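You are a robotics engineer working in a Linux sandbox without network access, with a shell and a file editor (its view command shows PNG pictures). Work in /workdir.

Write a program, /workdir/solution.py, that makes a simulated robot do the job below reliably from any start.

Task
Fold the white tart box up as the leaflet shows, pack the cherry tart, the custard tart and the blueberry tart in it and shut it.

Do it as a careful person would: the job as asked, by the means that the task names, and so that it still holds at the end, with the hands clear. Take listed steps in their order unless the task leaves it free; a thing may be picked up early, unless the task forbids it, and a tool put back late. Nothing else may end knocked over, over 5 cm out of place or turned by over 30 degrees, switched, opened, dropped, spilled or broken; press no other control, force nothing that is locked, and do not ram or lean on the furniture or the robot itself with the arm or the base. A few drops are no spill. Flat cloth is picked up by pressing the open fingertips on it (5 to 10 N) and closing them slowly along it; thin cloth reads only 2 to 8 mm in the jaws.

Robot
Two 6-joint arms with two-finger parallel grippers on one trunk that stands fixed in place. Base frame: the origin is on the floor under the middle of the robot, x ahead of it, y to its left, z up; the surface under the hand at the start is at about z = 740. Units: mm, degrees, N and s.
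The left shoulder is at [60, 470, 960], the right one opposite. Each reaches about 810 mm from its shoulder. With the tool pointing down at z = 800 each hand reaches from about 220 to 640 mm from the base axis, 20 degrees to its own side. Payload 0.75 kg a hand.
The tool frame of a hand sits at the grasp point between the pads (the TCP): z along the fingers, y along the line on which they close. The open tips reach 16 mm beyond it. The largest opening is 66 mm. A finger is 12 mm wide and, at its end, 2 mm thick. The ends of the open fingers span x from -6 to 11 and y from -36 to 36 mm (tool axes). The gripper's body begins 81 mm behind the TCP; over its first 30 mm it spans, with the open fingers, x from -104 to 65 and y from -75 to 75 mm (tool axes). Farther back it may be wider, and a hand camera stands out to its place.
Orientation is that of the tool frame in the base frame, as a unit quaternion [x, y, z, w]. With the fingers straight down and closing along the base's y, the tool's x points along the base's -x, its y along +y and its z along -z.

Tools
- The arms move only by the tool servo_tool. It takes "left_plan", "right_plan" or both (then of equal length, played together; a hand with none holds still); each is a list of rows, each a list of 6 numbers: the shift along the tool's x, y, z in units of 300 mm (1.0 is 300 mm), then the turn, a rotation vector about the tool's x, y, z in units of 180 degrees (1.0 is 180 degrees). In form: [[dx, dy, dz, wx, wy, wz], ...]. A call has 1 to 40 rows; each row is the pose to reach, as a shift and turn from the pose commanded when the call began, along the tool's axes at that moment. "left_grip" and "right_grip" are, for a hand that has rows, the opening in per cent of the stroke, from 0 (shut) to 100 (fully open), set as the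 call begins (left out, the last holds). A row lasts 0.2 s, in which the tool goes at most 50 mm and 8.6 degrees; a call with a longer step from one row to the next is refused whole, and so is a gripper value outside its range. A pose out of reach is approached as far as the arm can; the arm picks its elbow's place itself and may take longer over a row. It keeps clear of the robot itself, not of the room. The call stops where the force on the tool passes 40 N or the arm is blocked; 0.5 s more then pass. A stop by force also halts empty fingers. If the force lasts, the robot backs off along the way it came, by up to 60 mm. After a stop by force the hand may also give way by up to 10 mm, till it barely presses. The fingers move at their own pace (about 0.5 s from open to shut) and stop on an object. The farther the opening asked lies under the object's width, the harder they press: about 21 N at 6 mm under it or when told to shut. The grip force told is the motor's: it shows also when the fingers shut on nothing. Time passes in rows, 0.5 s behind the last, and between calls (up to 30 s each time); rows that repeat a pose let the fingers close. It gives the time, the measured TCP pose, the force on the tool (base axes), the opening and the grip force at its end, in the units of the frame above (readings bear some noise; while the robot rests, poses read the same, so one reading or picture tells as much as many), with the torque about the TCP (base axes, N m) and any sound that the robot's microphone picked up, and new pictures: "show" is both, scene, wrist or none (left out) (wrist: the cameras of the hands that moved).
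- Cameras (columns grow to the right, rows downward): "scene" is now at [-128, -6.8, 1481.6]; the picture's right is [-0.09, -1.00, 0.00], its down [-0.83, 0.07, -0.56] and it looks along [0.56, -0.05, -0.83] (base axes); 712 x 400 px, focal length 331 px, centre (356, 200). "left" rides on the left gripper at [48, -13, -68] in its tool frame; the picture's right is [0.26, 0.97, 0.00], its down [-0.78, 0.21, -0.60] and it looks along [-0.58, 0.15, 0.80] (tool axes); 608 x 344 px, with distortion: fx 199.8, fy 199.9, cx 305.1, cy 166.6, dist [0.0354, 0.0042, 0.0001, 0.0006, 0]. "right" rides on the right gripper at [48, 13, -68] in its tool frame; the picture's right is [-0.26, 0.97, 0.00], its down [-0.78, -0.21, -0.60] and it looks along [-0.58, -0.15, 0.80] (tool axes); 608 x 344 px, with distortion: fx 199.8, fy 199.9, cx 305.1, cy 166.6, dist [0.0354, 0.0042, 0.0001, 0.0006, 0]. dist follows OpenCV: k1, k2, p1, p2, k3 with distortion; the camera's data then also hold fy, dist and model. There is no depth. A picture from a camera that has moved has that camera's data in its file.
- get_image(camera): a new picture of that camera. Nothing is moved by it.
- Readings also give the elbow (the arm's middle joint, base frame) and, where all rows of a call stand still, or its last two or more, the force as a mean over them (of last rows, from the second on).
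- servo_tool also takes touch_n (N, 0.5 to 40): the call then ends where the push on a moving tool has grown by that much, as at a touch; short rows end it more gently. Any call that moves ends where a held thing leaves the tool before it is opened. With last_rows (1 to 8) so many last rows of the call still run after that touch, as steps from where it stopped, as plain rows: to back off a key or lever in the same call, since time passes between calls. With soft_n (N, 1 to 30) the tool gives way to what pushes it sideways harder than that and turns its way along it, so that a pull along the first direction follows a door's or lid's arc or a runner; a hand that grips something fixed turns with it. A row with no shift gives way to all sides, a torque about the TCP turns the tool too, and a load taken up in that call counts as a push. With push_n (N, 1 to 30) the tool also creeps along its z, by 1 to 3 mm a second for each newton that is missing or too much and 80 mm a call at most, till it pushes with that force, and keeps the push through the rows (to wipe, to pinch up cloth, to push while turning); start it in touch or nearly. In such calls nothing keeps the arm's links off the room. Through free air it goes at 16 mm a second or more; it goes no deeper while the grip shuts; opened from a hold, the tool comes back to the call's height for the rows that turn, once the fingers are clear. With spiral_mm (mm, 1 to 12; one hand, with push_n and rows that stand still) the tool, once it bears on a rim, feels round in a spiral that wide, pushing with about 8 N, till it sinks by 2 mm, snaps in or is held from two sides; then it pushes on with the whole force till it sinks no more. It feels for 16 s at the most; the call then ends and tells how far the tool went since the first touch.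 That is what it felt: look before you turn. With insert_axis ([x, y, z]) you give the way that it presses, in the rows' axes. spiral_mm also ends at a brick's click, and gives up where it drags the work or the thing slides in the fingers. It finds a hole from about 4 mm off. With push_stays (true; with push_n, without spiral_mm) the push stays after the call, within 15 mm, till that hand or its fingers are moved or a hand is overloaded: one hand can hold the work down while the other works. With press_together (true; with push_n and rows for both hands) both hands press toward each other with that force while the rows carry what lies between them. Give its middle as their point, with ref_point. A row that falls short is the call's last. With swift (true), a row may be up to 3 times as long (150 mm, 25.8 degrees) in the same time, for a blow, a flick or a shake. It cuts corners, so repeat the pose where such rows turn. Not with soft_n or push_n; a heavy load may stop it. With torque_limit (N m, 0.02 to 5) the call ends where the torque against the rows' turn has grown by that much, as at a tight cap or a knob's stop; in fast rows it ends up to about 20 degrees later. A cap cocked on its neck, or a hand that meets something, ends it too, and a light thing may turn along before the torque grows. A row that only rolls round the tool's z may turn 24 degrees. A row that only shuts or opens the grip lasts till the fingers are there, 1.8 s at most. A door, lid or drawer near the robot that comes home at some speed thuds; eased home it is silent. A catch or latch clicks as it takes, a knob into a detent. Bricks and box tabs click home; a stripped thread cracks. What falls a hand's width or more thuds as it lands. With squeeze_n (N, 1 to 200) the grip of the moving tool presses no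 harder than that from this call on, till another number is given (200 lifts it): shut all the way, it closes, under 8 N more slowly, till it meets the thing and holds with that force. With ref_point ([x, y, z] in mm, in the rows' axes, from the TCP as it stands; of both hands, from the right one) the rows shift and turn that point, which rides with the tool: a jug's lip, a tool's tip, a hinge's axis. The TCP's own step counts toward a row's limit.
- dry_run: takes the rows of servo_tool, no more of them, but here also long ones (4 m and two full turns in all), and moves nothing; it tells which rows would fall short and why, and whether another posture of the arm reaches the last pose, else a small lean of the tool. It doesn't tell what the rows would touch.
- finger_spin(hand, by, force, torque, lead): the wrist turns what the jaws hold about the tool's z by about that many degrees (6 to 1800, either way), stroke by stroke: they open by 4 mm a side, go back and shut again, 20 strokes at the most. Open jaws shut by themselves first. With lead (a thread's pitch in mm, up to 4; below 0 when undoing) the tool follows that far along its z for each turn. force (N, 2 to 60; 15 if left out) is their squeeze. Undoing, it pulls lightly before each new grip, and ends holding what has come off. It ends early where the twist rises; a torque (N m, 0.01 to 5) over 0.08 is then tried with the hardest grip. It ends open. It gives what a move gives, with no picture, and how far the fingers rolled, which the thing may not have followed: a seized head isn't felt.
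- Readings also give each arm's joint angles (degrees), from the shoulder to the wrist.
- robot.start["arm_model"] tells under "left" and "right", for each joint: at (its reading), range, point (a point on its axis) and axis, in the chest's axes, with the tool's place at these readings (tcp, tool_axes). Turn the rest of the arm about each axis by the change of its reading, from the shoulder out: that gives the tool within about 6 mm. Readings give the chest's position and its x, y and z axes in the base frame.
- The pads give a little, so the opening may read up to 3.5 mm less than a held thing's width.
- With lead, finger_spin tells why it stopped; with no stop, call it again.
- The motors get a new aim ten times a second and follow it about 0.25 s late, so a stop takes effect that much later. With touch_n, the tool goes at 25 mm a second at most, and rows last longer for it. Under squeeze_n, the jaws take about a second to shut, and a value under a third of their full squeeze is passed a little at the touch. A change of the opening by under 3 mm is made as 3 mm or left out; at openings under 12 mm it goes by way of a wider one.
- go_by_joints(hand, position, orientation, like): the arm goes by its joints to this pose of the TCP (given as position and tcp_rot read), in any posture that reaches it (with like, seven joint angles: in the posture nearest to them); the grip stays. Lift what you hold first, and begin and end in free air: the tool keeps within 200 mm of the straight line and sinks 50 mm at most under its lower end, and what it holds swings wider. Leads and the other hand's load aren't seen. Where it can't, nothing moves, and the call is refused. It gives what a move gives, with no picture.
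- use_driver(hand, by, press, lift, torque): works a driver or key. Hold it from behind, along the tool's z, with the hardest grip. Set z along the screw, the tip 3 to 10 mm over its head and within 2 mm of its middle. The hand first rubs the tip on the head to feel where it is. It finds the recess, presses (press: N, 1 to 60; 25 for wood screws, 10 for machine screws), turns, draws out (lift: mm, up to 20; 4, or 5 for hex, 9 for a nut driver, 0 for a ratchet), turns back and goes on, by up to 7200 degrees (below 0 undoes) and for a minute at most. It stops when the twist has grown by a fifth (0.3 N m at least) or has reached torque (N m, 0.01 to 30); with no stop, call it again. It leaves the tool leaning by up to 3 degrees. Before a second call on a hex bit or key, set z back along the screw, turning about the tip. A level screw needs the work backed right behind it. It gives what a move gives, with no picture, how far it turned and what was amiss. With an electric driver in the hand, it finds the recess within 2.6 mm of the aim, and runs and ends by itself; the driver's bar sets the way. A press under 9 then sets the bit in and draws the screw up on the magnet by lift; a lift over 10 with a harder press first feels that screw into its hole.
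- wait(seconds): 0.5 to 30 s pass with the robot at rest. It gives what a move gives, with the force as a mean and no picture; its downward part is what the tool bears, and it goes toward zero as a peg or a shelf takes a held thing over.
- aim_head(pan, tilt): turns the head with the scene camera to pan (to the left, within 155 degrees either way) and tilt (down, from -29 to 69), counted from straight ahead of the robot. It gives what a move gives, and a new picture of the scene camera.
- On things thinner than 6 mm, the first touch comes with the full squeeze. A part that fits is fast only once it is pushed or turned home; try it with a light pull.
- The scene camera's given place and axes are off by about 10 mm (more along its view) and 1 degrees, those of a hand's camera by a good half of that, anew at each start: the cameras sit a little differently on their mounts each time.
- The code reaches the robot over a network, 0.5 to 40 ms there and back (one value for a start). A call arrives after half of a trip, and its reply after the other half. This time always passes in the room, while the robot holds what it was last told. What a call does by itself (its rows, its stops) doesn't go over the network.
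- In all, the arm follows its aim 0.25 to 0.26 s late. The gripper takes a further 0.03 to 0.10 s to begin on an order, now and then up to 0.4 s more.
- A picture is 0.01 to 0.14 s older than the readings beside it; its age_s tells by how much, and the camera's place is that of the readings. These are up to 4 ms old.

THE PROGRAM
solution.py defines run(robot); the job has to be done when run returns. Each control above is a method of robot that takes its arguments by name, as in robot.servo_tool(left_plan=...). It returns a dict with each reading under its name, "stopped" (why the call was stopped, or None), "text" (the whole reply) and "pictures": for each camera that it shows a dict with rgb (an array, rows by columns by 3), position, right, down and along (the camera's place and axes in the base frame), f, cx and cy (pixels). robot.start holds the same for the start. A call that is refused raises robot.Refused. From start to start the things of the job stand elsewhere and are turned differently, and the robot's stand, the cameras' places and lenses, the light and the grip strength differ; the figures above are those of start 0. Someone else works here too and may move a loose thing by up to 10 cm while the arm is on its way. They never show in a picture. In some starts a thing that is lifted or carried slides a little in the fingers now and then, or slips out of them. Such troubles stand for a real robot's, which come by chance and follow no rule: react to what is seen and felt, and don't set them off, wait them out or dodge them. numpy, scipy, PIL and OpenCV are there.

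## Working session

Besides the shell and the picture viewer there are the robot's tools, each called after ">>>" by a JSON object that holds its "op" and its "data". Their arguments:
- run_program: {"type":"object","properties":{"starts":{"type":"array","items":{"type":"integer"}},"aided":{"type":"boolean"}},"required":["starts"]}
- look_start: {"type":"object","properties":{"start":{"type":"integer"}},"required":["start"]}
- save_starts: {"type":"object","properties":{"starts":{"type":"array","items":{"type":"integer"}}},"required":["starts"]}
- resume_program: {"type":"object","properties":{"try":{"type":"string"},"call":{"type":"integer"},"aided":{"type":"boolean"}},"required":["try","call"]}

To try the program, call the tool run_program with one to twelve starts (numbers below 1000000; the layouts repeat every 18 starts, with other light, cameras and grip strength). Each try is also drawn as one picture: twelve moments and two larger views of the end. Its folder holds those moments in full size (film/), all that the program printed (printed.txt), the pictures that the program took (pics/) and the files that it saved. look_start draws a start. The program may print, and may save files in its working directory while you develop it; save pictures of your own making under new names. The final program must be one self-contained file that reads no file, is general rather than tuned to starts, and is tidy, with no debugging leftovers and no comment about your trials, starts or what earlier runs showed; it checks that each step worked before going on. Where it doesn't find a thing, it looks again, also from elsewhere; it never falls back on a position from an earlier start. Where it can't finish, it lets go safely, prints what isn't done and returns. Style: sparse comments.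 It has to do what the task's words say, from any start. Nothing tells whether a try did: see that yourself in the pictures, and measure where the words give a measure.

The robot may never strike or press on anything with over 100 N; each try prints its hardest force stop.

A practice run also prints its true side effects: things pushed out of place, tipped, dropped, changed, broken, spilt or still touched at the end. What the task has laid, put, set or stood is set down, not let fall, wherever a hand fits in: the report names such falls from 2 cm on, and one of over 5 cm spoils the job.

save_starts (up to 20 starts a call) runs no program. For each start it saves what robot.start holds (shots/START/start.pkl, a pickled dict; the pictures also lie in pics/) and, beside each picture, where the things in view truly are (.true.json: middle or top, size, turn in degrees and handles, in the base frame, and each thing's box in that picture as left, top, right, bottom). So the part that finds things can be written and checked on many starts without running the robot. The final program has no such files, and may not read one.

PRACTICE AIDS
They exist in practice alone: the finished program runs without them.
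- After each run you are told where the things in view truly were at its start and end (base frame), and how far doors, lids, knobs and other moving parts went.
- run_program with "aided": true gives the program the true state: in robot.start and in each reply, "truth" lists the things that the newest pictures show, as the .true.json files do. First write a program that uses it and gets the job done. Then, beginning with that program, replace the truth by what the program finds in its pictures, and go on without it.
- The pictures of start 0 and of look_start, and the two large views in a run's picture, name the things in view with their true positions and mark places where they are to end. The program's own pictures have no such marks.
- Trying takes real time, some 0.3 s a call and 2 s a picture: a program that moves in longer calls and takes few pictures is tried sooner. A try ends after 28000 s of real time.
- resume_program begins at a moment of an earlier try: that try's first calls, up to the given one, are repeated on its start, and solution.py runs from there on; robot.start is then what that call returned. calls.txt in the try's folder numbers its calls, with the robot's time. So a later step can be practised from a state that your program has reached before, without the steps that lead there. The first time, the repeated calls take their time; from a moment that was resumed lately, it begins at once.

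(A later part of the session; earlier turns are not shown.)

```bash
cd /workdir; cat src/d_plan.py
```

```text
# ---------------------------------------------------------------- moving about

OPEN = 66.
PARK = {hand: place(DOWN, [300, -440 * SIGN[hand], 950]) for hand in SIGN}
ASIDE = {'left': place(rz(50) @ DOWN, [210, 650, 1030]), 'right': PARK['right']}


def best(choices, rate):
    """The first choice with room enough, else the roomiest, and its room."""
    found = None, -np.inf
    for choice in choices:
        room = rate(choice)
        if room > found[1]:
            found = choice, room
        if room >= 0:
            break
    return found


def need(found):
    choice, room = found
    if room < -27:
        raise Failed('a hand finds no room for its work')
    return choice


class Planner(Mover):
    def __init__(self, robot):
        super().__init__(robot)
        self.box, self.room, self.tarts = None, Room(), {}
        self.alone = False

    def things(self, but):
        """Points on what stands about and is not to be touched."""
        P = [CRUST + [*centre, TABLE + 11] for kind, centre in self.tarts.items() if not (kind in but or self.alone)]
        P = np.vstack(P + [[[0, 0, 1e4]]] + ([self.box.rims(but)] if self.box else []))
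        return P[P[:, 2] > TABLE + 8]

    def ease(self, hand, path, width=OPEN, touching=()):
        """How much room the tightest pose of a path leaves; under 0 it is too tight."""
        joints = [ik(hand, T) for T in path]
        if any(q is None for q in joints) or abs(np.diff(joints + joints[-1:], axis=0)).max() > 150:
            return -999
        limit = min(min((q - Q_MIN).min(), (Q_MAX - q).min(), q[4] - 8, q[2] - 20) for q in joints)
        if limit < 1:
            return limit - 100
        other = self.arm[OTHER[hand]]
        own, theirs = hand_blocks(hand, width), hand_blocks(other.hand, other.width)
        points, their_points = block_points(own), tf(other.goal, block_points(theirs))
        their_arm, things = forearm(other.hand, other.goal), self.things(touching)
        room = [4 * (limit - 7)]
        for T in path:
            back, there = inv(T), tf(T, points)
            room += [block_gap(DECK, there) - 25, norm((there - shoulder(hand))[:, :2], axis=1).min() - 95,
                     tf(T, block_points(own[:4]))[:, 2].min() - TABLE - 5,
                     2 * (block_gap(own, tf(back, things)) - 8), self.room.gap(there) - 20]
            if apart(T, other.goal)[0] < 500 and not self.alone:
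                room += [block_gap(own, tf(back, their_points)) - 30, block_gap(own, tf(back, their_arm)) - 65,
                         block_gap(theirs, tf(inv(other.goal), there)) - 30,
                         block_gap(theirs, tf(inv(other.goal), forearm(hand, T))) - 65]
        return min(room)

    def swing(self, hand, T, **options):
        """Go to T through free air, by way of the hand's own side or from higher up if need be."""
        start = self.arm[hand].goal
        home = tf(PARK[hand], TIP)

        def leg(A, B):
            a, b = ik(hand, A), ik(hand, B)
            if a is None or b is None:
                return [B]
            n = int(max(abs(b - a).max() / 7, apart(A, B)[0] / 40)) + 1
            return [place(fk(hand, q)[:3, :3], p) for q, p in
                    zip(np.linspace(a, b, n + 1)[1:], np.linspace(tf(A, TIP), tf(B, TIP), n + 1)[1:])]

        def drawn_back(A, share, up):
            p, q = tf(A, TIP), ik(hand, A)
            p = p + (home - p) * share + [0, 0, up]
            turn = bearing(p - shoulder(hand)) - SIGN[hand] * q[0]
            return place(rz(turn) @ A[:3, :3], p)

        if ik(hand, T) is None:
            raise Failed('a pose is out of reach')
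        routes = [[]] + [[drawn_back(start, s, up), drawn_back(T, s, up)]
                         for s, up in ((.2, 0), (.25, 20), (0, 70), (.5, 30), (1, 0), (.3, 130))]
        paths = [sum((leg(A, B) for A, B in zip([start] + route, route + [T])), []) for route in routes]
        ends = min(0, self.ease(hand, [start]), self.ease(hand, [T]))
        path = need(best(paths, lambda path: self.ease(hand, path[:-1] or path) - max(ends, -40)))
        self.go(hand, *path, step=45, turn=8, **options)

    def parked(self, hand):
        return apart(self.arm[hand].goal, PARK[hand])[0] < 5

    def park(self, hand):
        if not self.parked(hand):
            self.rise(hand, 100)
            self.swing(hand, PARK[hand], grip=OPEN, squeeze_n=200)

    def hover(self, hand, T, height=100, **options):
        self.rise(hand, height, carrying=options.get('carrying', False))
        self.swing(hand, shift(0, 0, TABLE + height - tf(T, TIP)[2]) @ T, **options)

    def retreat(self, hand):
        """Let go of whatever the hand presses or holds, back it out and park it."""
        arm = self.arm[hand]
        if arm.press:
            self.go(hand, shift(0, 0, 4) @ arm.goal, press=0, rows=3)
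        if arm.grip_force > 2 and arm.width > .8:
            self.go(hand, arm.goal, grip=arm.width + 16, squeeze_n=200, hold=2, free=False)
        if not self.parked(hand) and block_gap(hand_blocks(hand, arm.width), tf(inv(arm.goal), self.things(()))) < 30:
            backs = [arm.goal @ shift(0, 0, -far) for far in (60 + 60 * norm(arm.goal[:2, 2]), 50, 25, 0)]
            self.go(hand, best(backs, lambda T: joint_margin(hand, T) - 1)[0])
        self.park(hand)

    def clear_hands(self):
        for attempt in range(3):
            try:
                for hand in sorted(SIGN, key=lambda hand: self.arm[hand].press):
                    self.retreat(hand)
                return
            except Stopped as trouble:
                print('clear the hands: %s' % trouble)
        raise Failed('the hands do not come clear')


# ---------------------------------------------------------------- looking

class Looker(Planner):
    def __init__(self, robot):
        super().__init__(robot)
        self.calibration = Calibration(self.arm, robot.start)
        self.axes, self.unsure = {}, set(TARTS)

    def view(self, name, slack=None):
        picture = self.robot.get_image(camera=name)['pictures'][name]
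        camera = self.calibration.camera(name, self.calibration.joints(name, picture))
        return View(picture, camera, slack or ((.5, .04) if name == 'scene' else (.5, .15)))

    def find_blank(self):
        """Find the flat box, with the hands out of the way; gives the view that shows it."""
        for hand in SIGN:
            self.swing(hand, ASIDE[hand], grip=OPEN)
        for pan in (0, 25, -25):
            self.robot.aim_head(pan=pan, tilt=56)
            view, box = self.view('scene', (10, 1)), Box(flat_pose(420, 80, 0))
            box.base = search(box, view, 400, range(0, 360, 5))
            if fit(box, [view], np.r_[30, 30, 10, box.slack()], (8, 6, 4, 3, 2, 2))[1] > .5:
                self.box = box
                return view
        raise Failed('the flat box is not found')

    def map_room(self, view, box):
        view.camera = self.calibration.camera('scene', told_pose(view.lens))
        box.base = search(box, view, 60, range(-6, 7, 2))
        self.room = Room()
        self.room.add_table(view, box)
        self.room.add_leaflet(view, box)

    def get_bearings(self):
        for hand in SIGN:
            self.anchor(hand)
        view = self.find_blank()
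        blank = Box(self.box.base)
        self.map_room(view, blank)
        self.survey(8)
        self.map_room(view, blank)
        self.find_tarts()

    def sight(self, name):
        """Add a picture of the box to the calibration, if the box is plain in it."""
        view, box = self.view(name, (15, 3)), Box(self.box.base, self.box.angle)
        view.camera = box.base @ inv(search(box, view, 70, range(-12, 13, 3))) @ view.camera
        told, share = fit(box, [view], np.r_[[.001] * 3, box.slack()], (16, 12, 8, 4, 3, 2, 2)[2 * (name == 'scene'):])
        if share > .5:
            self.calibration.add(name, view, box, told)

    def viewpoints(self, hand, count, targets=None):
        """Poses that show some points, or the box, to a hand's camera from postures as unlike as can be."""
        if targets is None:
            targets = [P for P in tf(self.box.base, [[70, 0, 0], [-50, 0, 0], [-170, 0, 0]]) if P[0] > 290]
        leans = [(0, 0)] + [(lean, way) for lean in (22, 42) for way in range(0, 360, 60)]
        poses = [place(rz(way) @ ry(lean) @ rz(spin - way) @ DOWN, target, [-20, 0, distance])
                 for target in targets for lean, way in leans for spin in range(0, 360, 45) for distance in (140, 240)]
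        poses = [T for T in poses
                 if joint_margin(hand, T) > 10 and (abs(ik(hand, T)[3:] - [0, 75, 0]) < [70, 50, 140]).all()]
        postures = np.reshape([ik(hand, T) for T in poses], (-1, 6)) * [2, 2, 2, 1.5, 2, 1]
        chosen, unlike = [], norm(postures - postures.sum(0) / max(1, len(poses)), axis=1) + 500
        while len(chosen) < count and unlike.max(initial=0) > 0:
            i = unlike.argmax()
            unlike[i] = 0
            if self.ease(hand, [shift(0, 0, -30) @ poses[i]]) >= 0:
                chosen.append(poses[i])
                unlike = np.minimum(unlike, norm(postures - postures[i], axis=1))
        return sorted(chosen, key=lambda T: ik(hand, T)[5])

    def tour(self, hand, count, targets=None):
        """Lead a hand round its viewpoints, leaving out those that it can't get to."""
        for T in self.viewpoints(hand, count, targets):
            try:
                self.swing(hand, T, grip=OPEN)
            except Failed:
                continue
            yield

    def survey(self, count):
        """Calibrate both arms and the head on the box where it lies."""
        calibration = self.calibration
        self.clear_hands()
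        for hand in SIGN:
            for _ in range(3):
                before, start = len(calibration.sights), self.box.base
                calibration.places.append([*start[:2, 3], yaw_of(start)])
                self.sight('scene')
                for _ in self.tour(hand, count):
                    self.sight(hand)
                self.park(hand)
                self.look()
                if apart(start, self.box.base, (0, 0, 0))[0] < 15 and len(calibration.sights) > before + 3:
                    break
                del calibration.sights[before:], calibration.places[-1]
            else:
                raise Failed('the %s camera does not make out the box' % hand)
            calibration.solve()
            self.box.base = flat_pose(*calibration.places[-1])
        for hand, arm in self.arm.items():
            arm.goal = arm.pose
            self.go(hand, PARK[hand])
        self.room.add_table(self.look()[0], self.box)

    def follow(self, start, views, guesses):
        box, cameras = Box(start, self.box.angle), [view.camera for view in views]
        fit(box, views, np.r_[10, 10, 3, box.slack() / 20], (5, 3))
        for some in guesses:
            scan(box, views, some)
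        loose = [any(name in some[0] for some in guesses) for name in CREASES]
        share = fit(box, views, np.r_[10, 10, 3, np.where(loose, 5, box.slack())], (3, 2, 2))[1]
        for view, camera in zip(views, cameras):
            view.camera = camera
        return share, box

    def look(self, *guesses):
        """Bring the model of the box up to date. Each argument lists the states that some creases may be in."""
        for attempt in range(3):
            near = [hand for hand, arm in self.arm.items() if not (self.parked(hand) or arm.press)]
            views = [self.view(name) for name in ['scene'] + near]
            found = [self.follow(self.box.base, views, guesses)]
            if found[0][0] < .55:
                found.append(self.follow(search(self.box, views[0], 150, range(-40, 41, 4)), views, guesses))
            share, box = max(found, key=lambda fitted: fitted[0])
            if share > .4:
                self.box.base, self.box.angle = box.base, box.angle
                return views
            self.clear_hands()
            for T in self.viewpoints('right', attempt):
                self.swing('right', T)
        raise Failed('the box is lost from sight')

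    def approach(self, hand, T, height=100, **options):
        """Hover over a pose in the box's frame and look again; gives that pose in the room."""
        start = self.box.base
        self.hover(hand, start @ T, height, squeeze_n=200, **options)
        above = self.arm[hand].goal
        self.look()
        if apart(start @ T, self.box.base @ T)[0] > 10 or self.arm[hand].goal is not above:
            raise Failed('the box has moved')
        return self.box.base @ T

    def note_tarts(self, view, kinds, grid=Grid((500, 0), 540, 2.5)):
        """Take the places of some tarts from a view. One that has fallen over is told by being the one missed."""
        def allowed(spot):
            return (self.room.support(spot) > -45 and self.room.gap([*spot, TABLE]) > 0
                    and all(norm(spot - centre) > 30 for kind, centre in self.tarts.items() if kind not in kinds))

        found, fallen = {}, []
        for clear, tart, colour in find_tarts(view, grid, allowed):
            if upright(tart) and clear > .2:
                found.setdefault(kind_of(colour), tart)
            elif clear > .3:
                fallen.append(tart)
        for kind in self.unsure & set(self.tarts) - set(found):
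            found.update((kind, tart) for tart in fallen[::-1] if norm(tart[:2, 3] - self.tarts[kind]) < 250)
        for kind in set(kinds) & set(found):
            self.tarts[kind], self.axes[kind] = found[kind][:2, 3], found[kind][:3, 2]
            self.unsure = self.unsure - {kind}

    def find_tarts(self):
        """Look where the tarts are, and search from nearer for those whose place is in doubt."""
        self.clear_hands()
        self.note_tarts(self.view('scene'), TARTS)
        last = [[*self.tarts[kind], TABLE] for kind in self.unsure if kind in self.tarts]
        anywhere = [[x, y, TABLE] for x in (350, 550) for y in (-300, 0, 300)]
        for count, targets, hand in [(*search_, hand) for search_ in ((2, last), (6, anywhere)) for hand in SIGN]:
            if self.unsure:
                for _ in self.tour(hand, count, targets):
                    self.note_tarts(self.view(hand), self.unsure)
                    if not self.unsure:
                        break
                self.park(hand)
        if self.unsure:
            raise Failed('the %s tart is not found' % ' and the '.join(self.unsure))
```

```bash
cd /workdir; sed -n 1,380p src/e_job.py
```

```text
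# ---------------------------------------------------------------- moving the tarts and the box

PAD = TIP - [0, 0, 8]
SPOTS = [[-38, -26, 0], [32, -26, 0], [0, 28, 0]] + [[x, y, 0] for x in (-44, 0, 40) for y in (-38, 0, 38)]
BENCH, FRONT_BENCH = (435, -15, -82), (395, -30, -80)
PLACES = [(x, y, yaw) for x in range(395, 456, 20) for y in (-45, -30, -15, 0, 20, 40, 60, 80)
          for yaw in (-88, -82, -76, -70)]
RUN_UP = np.array([[200, -25, 0], [345, -25, 0], [345, 25, 0], [200, 25, 0]])  # where the right hand comes in low


def stretch(P):
    return np.min([norm(P - shoulder(hand)[:2], axis=-1) for hand in SIGN], 0)


class Carrier(Looker):
    def see_to(self, what, done, action, guesses=(), tries=5):
        """Repeat an action until a look shows that it has worked."""
        for attempt in range(tries):
            if done():
                return
            try:
                action(attempt)
            except Failed as trouble:
                print('%s: %s' % (what, trouble))
                self.clear_hands()
            self.look(*guesses)
        if not done():
            raise Failed('could not ' + what)

    def grasps(self, hand, kind, centre, height, axis=UP):
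        """Poses with the pads across a tart's rim, at each slant and spin of the hand, and the room that each has."""
        if abs(axis[2]) > .9:
            turns = [bearing(shoulder(hand)[:2] - centre) + np.array(sorted(range(-90, 91, 15), key=abs))]
        else:
            turns = [[bearing(axis)], [bearing(-axis)]]
        return [best([flat_pose(*centre + 5 * axis[:2], turn) @ place(ry(slant) @ DOWN @ rz(spin), height * UP, PAD)
                      for turn in some], lambda T: self.ease(hand, [shift(0, 0, 68) @ T, T], OPEN - 3, [kind]))
                for some in turns for slant in (8, 16, 24, 33, 42) for spin in (180, 0)]

    def pad_height(self, centre, tilt):
        inside = abs(tf(inv(self.box.base), [*centre, TABLE])[:2]).max() < 80
        return np.interp(tilt, [11, 34, 66, 97, 180], [13, 21, 22, 26, 9]) + CARD * inside

    def ways(self, kind, start, axis=UP):
        """A function that gives, for a goal, the hand and its two poses to take a tart there, and their room.
        A tart that has fallen over is set down so that it tips back."""
        picks = {hand: self.grasps(hand, kind, start, self.pad_height(start, tilt_of(axis)), axis) for hand in SIGN}
        limit = np.interp(tilt_of(axis), [0, 66, 180], [11, 34, 97])

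        def way(goal):
            found, level = [(None, -999)], self.pad_height(goal, 0)
            for hand in [hand for hand in picks if max(room for _, room in picks[hand]) > -27]:
                for (pick, first), (put, second) in product(picks[hand], self.grasps(hand, kind, goal, level)):
                    tilt = tilt_of(put[:3, :3] @ pick[:3, :3].T @ axis)
                    awkward = tilt_of(-pick[:3, 2]) + tilt_of(-put[:3, 2]) + 4 * max(0, tilt + 11 - limit)
                    if tilt < limit:
                        put = shift(0, 0, self.pad_height(goal, tilt) - level) @ put
                        found.append(((hand, pick, put), min(0, first, second) - awkward / 12))
            return max(found, key=lambda way: way[1])
        return way

    def move_tart(self, kind, choose):
        """Carry a tart by the way that `choose` picks, once a look from close above bears its place out."""
        for _ in range(4):
            start, axis = self.tarts[kind], self.axes[kind]
            hand, pick, put = need(choose(self.ways(kind, start, axis)))
            self.retreat(OTHER[hand])
            self.hover(hand, pick, 75, grip=OPEN, squeeze_n=200)
            self.unsure.add(kind)
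            self.note_tarts(self.view(hand), [kind], Grid(start, 140, 2))
            if kind in self.unsure:
                break
            if norm(self.tarts[kind] - start) < 12 and self.axes[kind] @ axis > .95:
                return self.carry(kind, hand, shift(*self.tarts[kind] - start, 0) @ pick, put)
        raise Failed('the %s tart is not where it seemed to be' % kind)

    def carry(self, kind, hand, pick, put):
        """Take a tart softly by its sides and set it down."""
        arm, base = self.arm[hand], self.box.base
        held = lambda: 35 < arm.width < 57
        self.go(hand, shift(0, 0, 26 + 20 * (self.axes[kind][2] < .9)) @ pick)
        self.settle(hand)
        self.go(hand, pick, step=8)
        self.unsure.add(kind)
        self.go(hand, pick, grip=30, squeeze_n=3, hold=8)
        if not held():
            self.set_down(hand, pick, 0)
            raise Failed('the fingers have missed the %s tart' % kind)
        del self.tarts[kind]
        passing = np.linspace(tf(pick, PAD), tf(put, PAD), 40)
        height = 70 if norm(self.things(())[:, None, :2] - passing[:, :2], axis=2).min() < 45 else 30
        try:
            self.hover(hand, put, height, carrying=True)
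            if height > 30:
                self.box.base = self.follow(base, [self.view('scene')], ())[1].base
            if apart(base, self.box.base, (0, 0, 0))[0] > 8:
                self.hover(hand, pick, height, carrying=True)
                put = pick
            if not held():
                raise Failed('the %s tart has slipped out of the fingers' % kind)
            self.set_down(hand, put)
        except Failed as trouble:
            if held() and 'left the tool' not in str(trouble):
                self.hover(hand, pick, height, carrying=True)
                self.set_down(hand, pick)
            raise
        finally:
            self.tarts[kind] = tf(arm.goal, PAD)[:2]

    def set_down(self, hand, T, above=24):
        if above:
            self.go(hand, shift(0, 0, above) @ T, carrying=True)
            self.settle(hand)
            self.go(hand, T, step=8, carrying=True)
        self.go(hand, T, grip=OPEN - 3, squeeze_n=200, hold=2)
        self.rise(hand, 90)

    def clearance(self, boxes):
        """How far each cell of the table is from the ground that some boxes and the work on them take up."""
        grid = self.room.grid
        return grid.distance(grid.paint(sum([box.corners() + [tf(box.base, RUN_UP)] * int(box.angle['near front ear'] > 78 > box.angle['front'])
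                                             for box in boxes], [])))

    def free_spots(self, kind, clearance):
        """Places on the table for a tart, the nearest first."""
        grid, start = self.room.grid, self.tarts[kind]
        free = ((clearance > 48) & (self.room.edge > 38) & (self.room.obstacle > 65) & (stretch(grid.points) < 655)
                & (grid.points[..., 0] > 285) & (grid.points[..., 1] < 330))
        for other in set(self.tarts) - {kind}:
            free &= norm(grid.points - self.tarts[other], axis=2) > 63
        spots = grid.points[free]
        while len(spots):
            spot = spots[(norm(spots - start, axis=1) + 2 * np.maximum(stretch(spots) - 600, 0)).argmin()]
            spots = spots[norm(spots - spot, axis=1) > 25]
            yield spot

    def packed(self, kind):
        """Whether a tart stands in the box, by itself and where the wings and the flap come down clear of it."""
        x, y, _ = tf(inv(self.box.base), [*self.tarts[kind], TABLE])
        apart_ = all(norm(self.tarts[kind] - centre) > 45 for other, centre in self.tarts.items() if other != kind)
        return kind not in self.unsure and self.axes[kind][2] > .9 and -62 < x < 49 and abs(y) < 50 and apart_

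    def set_aside(self, kind, *clearances):
        def choose(way):
            spots = [spot for clearance in clearances for spot in islice(self.free_spots(kind, clearance), 12)]
            return way(need(best(spots, lambda spot: way(spot)[1] + 8)))

        self.move_tart(kind, choose)

    def clear_way(self, route):
        """Set aside the tarts that lie in the way of the box, or that its walls would put out of reach."""
        boxes = [Box(base, self.box.angle) for base in route]
        now = self.clearance(boxes)
        sides_up = {'far side': 90, 'far front ear': -36, 'far back ear': -36, 'near side': 90}
        later = [Box(flat_pose(*BENCH), sides_up), Box(flat_pose(*FRONT_BENCH), {**sides_up, 'near front ear': 90})]
        early = self.box.angle['far side'] > 70 > self.box.angle['near side']
        remote = [kind for kind, centre in self.tarts.items() if early and stretch(centre) > 662]
        for _ in range(9):
            blocking = [kind for kind, centre in self.tarts.items()
                        if (self.room.grid.read(now, centre) < 38 or self.axes[kind][2] < .9) and not self.packed(kind)]
            if not blocking + remote:
                return
            kind = min(blocking, key=lambda kind: self.tarts[kind][1]) if blocking else remote[0]
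            remote = [other for other in remote if other != kind]
            self.clear_hands()
            try:
                self.set_aside(kind, self.clearance(boxes + later), now)
            except Failed as trouble:
                print('set the %s tart aside: %s' % (kind, trouble))
            self.find_tarts()
        raise Failed('the tarts are in the way')

    def pack(self, kind):
        """Put a tart in the box, or nearer to it if no hand gets it there in one go."""
        def choose(way):
            others = [centre for other, centre in self.tarts.items() if other != kind]
            goal = best(tf(self.box.base, SPOTS)[:, :2], lambda spot: norm(others - spot, axis=1).min() - 58)[0]
            found = way(goal)
            if found[1] < -20:
                spots = sorted(self.free_spots(kind, self.clearance([self.box])), key=lambda spot: norm(spot - goal))
                relay, room = best(spots[:25], lambda spot: min(way(spot)[1] + 12, self.ways(kind, spot)(goal)[1] + 18))
                return way(relay) if room > found[1] + 18 else found
            return found

        if self.axes[kind][2] < .9:
            self.set_aside(kind, self.clearance([self.box]))
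        else:
            self.move_tart(kind, choose)

    def pack_tarts(self):
        for _ in range(14):
            self.find_tarts()
            left = [kind for kind in TARTS if not self.packed(kind)]
            if not left:
                return
            try:
                self.pack(left[0])
            except Failed as trouble:
                print('pack the %s tart: %s' % (left[0], trouble))
            self.clear_hands()
            self.look()
        raise Failed('could not pack the %s tart' % left[0])

    def drag(self, route):
        """Press on the flat box with the open fingertips and draw it along."""
        hand, arm = 'left', self.arm['left']
        spots = [place(rz(spin) @ DOWN, [x, 0, CARD]) for x in (-60, 0, 50) for spin in (0, 180, 90, 270)]
        spot = need(best(spots, lambda T: self.ease(hand, [base @ T for base in route[::4]], 50)))
        T = self.approach(hand, spot, grip=50)
        self.go(hand, shift(0, 0, 6) @ T)
        self.settle(hand)
        self.go(hand, T, press=8, rows=3)
        self.go(hand, route[-1] @ spot, step=10, turn=3)
        self.insist(hand)
        arm.goal = arm.pose
        self.go(hand, shift(0, 0, 4) @ arm.goal, press=0)
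        self.rise(hand, 90)

    def slide(self, route):
        """Take the box by its far side and slide it along."""
        hand = 'left'
        side = Box(np.eye(4), self.box.angle).frames()['far side']
        grasps = [place(ry(lean) @ DOWN @ rz(spin), tf(side, [x, 108.5, CARD / 2]))
                  for lean in (0, -10, 10, -20, -30) for x in (-30, -55, 0, 30) for spin in (0, 180)]
        grasp = need(best(grasps, lambda T: min(self.ease(hand, [base @ T for base in route[::4]], 40, CREASES),
                                                self.ease(hand, [route[0] @ T], 40, ['far side']))))
        T = self.approach(hand, grasp, 90, grip=40)
        self.go(hand, T)
        self.settle(hand, 1.5)
        self.go(hand, T, grip=0, squeeze_n=16, hold=4, free=False)
        try:
            self.go(hand, *[shift(0, 0, 1.5) @ base @ grasp for base in route[1:]], step=15, turn=4)
            self.settle(hand, 2)
        finally:
            self.box.base = min(route, key=lambda base: sum(apart(base @ grasp, self.arm[hand].pose)))
        self.go(hand, route[-1] @ grasp, grip=30, hold=2, free=False)
        self.rise(hand, 90)

    def route(self, goal):
        """Poses of the box on its way to a goal, near the robot and clear of the leaflet."""
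        start = self.box.base
        turn = wrap(yaw_of(goal) - yaw_of(start))
        routes = [[flat_pose(*(start + (goal - start) * t)[:2, 3] - [dip * sin(180 * t), 0], yaw_of(start) + turn * t ** power)
                   for t in np.linspace(0, 1, 17)] for dip in abs(turn) * np.array([1.4, .7, 0]) for power in (.6, 1, 2, 4)]
        return best(routes, lambda route: min(min(self.gap_at(base), self.room.support(base[:2, 3]) - 55,
                                                  base[0, 3] - min(335, start[0, 3])) for base in route[2:]))[0]

    def gap_at(self, base):
        return self.room.gap(Box(base, self.box.angle).rims()) - 18

    def room_at(self, base, rooms):
        """The least of the rooms that a step would have with the box elsewhere, and no tart or other hand about."""
        box, least = self.box, self.room.support(base[:2, 3]) - 50
        self.box, self.alone = Box(base, box.angle), True
        for room in rooms():
            least = min(least, room)
            if least < -40:
                break
        self.box, self.alone = box, False
        return least

    def bring(self, rooms, bench=BENCH):
        """Get the box to where a step has room, and the tarts out of its way."""
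        for _ in range(4):
            start, flat = self.box.base, self.box.angle['far side'] < 70
            here = self.room_at(start, rooms)
            if here > -8:
                break
            self.find_tarts()
            if flat:
                shifts = [(x, y) for x in range(-120, 121, 20) for y in range(-160, 161, 20)]
                places = [shift(*d, 0) @ start for d in sorted(shifts, key=norm)]
            else:
                places = [flat_pose(*p) for p in sorted(PLACES, key=lambda p: norm(np.subtract(p, bench) * [1, 1, 3]))]
            goal, there = best([base for base in places if self.gap_at(base) > 0], lambda base: self.room_at(base, rooms) - 4)
            if there < here + 2:
                break
            route = self.route(goal)
            self.clear_way(route)
            self.drag(route) if flat else self.slide(route)
            self.look()
        self.clear_way([self.box.base])


# ---------------------------------------------------------------- folding

def fingertip(side, width=OPEN):
    return TIP + [0, side * width / 2, 0]


class Stance:
    """Poses of a hand that rolls about its inner fingertip, which stands just behind a crease."""

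    def __init__(self, box, name, along, flip, lean, inset):
        self.box, self.name, self.flip = box, name, flip
        self.foot = np.array([along, -inset, 0.])
        self.R = ry(lean) @ DOWN @ rz(90 - 90 * flip)
        self.floor = CARD

    def frame(self):
        return self.box.crease(self.name) @ shift(0, 0, -CARD / 2)

    def at(self, width):
        return fingertip(-self.flip, width)

    def pose(self, roll, width, height=CARD):
        return self.frame() @ place(rx(roll) @ self.R, self.foot + [0, 0, height + self.floor - CARD], self.at(width))

    def settle_on(self, T, width):
        """Take the place where the fingertip has come to stand; gives the hand's roll there."""
        p = tf(inv(self.frame()) @ T, self.at(width))
        self.foot[:2], self.floor = p[:2], p[2]
        return deg(np.arcsin(self.flip * T[2, 1]))


STANDS = {'far side': (-45, -65, -15, 15, 45, 65), 'near side': (45, 65, 25, 0, -25, -50), 'far wing': (0, 30),
          'near wing': (0, -30), 'flap': (0, 30, -30), 'top': (0, -25, 25, -50, 50)}
FRONT = ('front', 'top', 'inner')
FRONT_STATES = [LOCKED] + [{'front': a, 'top': 1.1 * a, 'inner': b} for a in range(0, 61, 6) for b in (18, 36, 54)]


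class Folder(Carrier):
    def stance(self, hand, name, inset, rolls):
        """How the hand best stands astride a crease, one fingertip `inset` behind it, and the room that it has."""
        def room(stance):
            outer = tf(stance.pose(0, OPEN), fingertip(stance.flip))
            poses = [stance.pose(0, OPEN, 90)] + [stance.pose(roll, width) for roll, width in rolls]
            return min(2 * (self.room.support(outer) - 16), self.ease(hand, poses, OPEN, (name, 'inner')))

        return best([Stance(self.box, name, along, flip, lean, inset)
                     for lean in (0, 6, -6, 12, -12) for along in STANDS[name] for flip in (1, -1)], room)

    def lifting_stance(self, hand, name):
        reach, angle = (57.7, 40) if name == 'top' else (length_of(name), 53)
        return self.stance(hand, name, min(11, 62 - reach), [(-4, OPEN), (angle / 2, 60), (angle, 60)]), reach, angle

    def stand(self, hand, stance, roll, width, force):
        self.approach(hand, inv(self.box.base) @ stance.pose(roll, width), 90, grip=width)
        self.go(hand, stance.pose(roll, width, 30), stance.pose(roll, width, 8), step=10)
        self.settle(hand)
        self.go(hand, stance.pose(roll, width, 3.5), press=force, rows=4, at=stance.at(width * .6))

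    def roll_to(self, hand, stance, roll, width, brace=0, press=20, **options):
        """Roll about the pressed inner fingertip; brace takes part of the jaws' pull off that fingertip."""
        self.go(hand, stance.pose(roll, width), press=press, at=stance.at(width),
                push=-brace * stance.frame()[:2, 1], turn=4, rows=2, **options)

    def drop_edge(self, hand, stance):
        arm = self.arm[hand]
        roll = stance.settle_on(arm.pose, arm.width)
        widths = np.linspace(arm.width, OPEN, 2 + int((OPEN - arm.width) / 9))[1:]
        self.roll_to(hand, stance, roll, arm.width, press=12)
        for roll, width in [(roll, w) for w in widths] + [(3, OPEN)]:
            self.roll_to(hand, stance, roll, width, press=10, grip=width)
        self.go(hand, stance.pose(3, OPEN, 10), press=0, rows=2)
        self.go(hand, stance.pose(0, OPEN, 80))

    def lift_edge(self, hand, name, squeeze):
        """Raise a panel off the table: one fingertip pins the card behind the crease, the other presses on the
        panel's edge from outside and lifts it as the hand rolls."""
        arm, (found, reach, angle) = self.arm[hand], self.lifting_stance(hand, name)
        stance = need(found)
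        width = reach - stance.foot[1] + 4
        self.stand(hand, stance, -4, width, 14)
        level = stance.settle_on(arm.pose, arm.width)
        heights = lambda: tf(arm.pose, [fingertip(stance.flip, arm.width), stance.at(arm.width)])[:, 2]
        ground, inner = heights()
        # Shift the load to the inner fingertip until the outer one barely touches the table.
        for level in level + np.arange(1, 8) * .45:
            self.roll_to(hand, stance, level, width)
            before, (outer, inner) = inner, heights()
            ground = min(ground, outer)
            if outer > ground + .3 and inner > before - .25:
                break
        stance.settle_on(arm.pose, arm.width)
        self.roll_to(hand, stance, level, width - 4, 2, grip=reach - 10, squeeze_n=squeeze, hold=2)
        for roll in (level + .8, angle * .35, angle * .7, angle):
            if arm.width > reach - 6:
```

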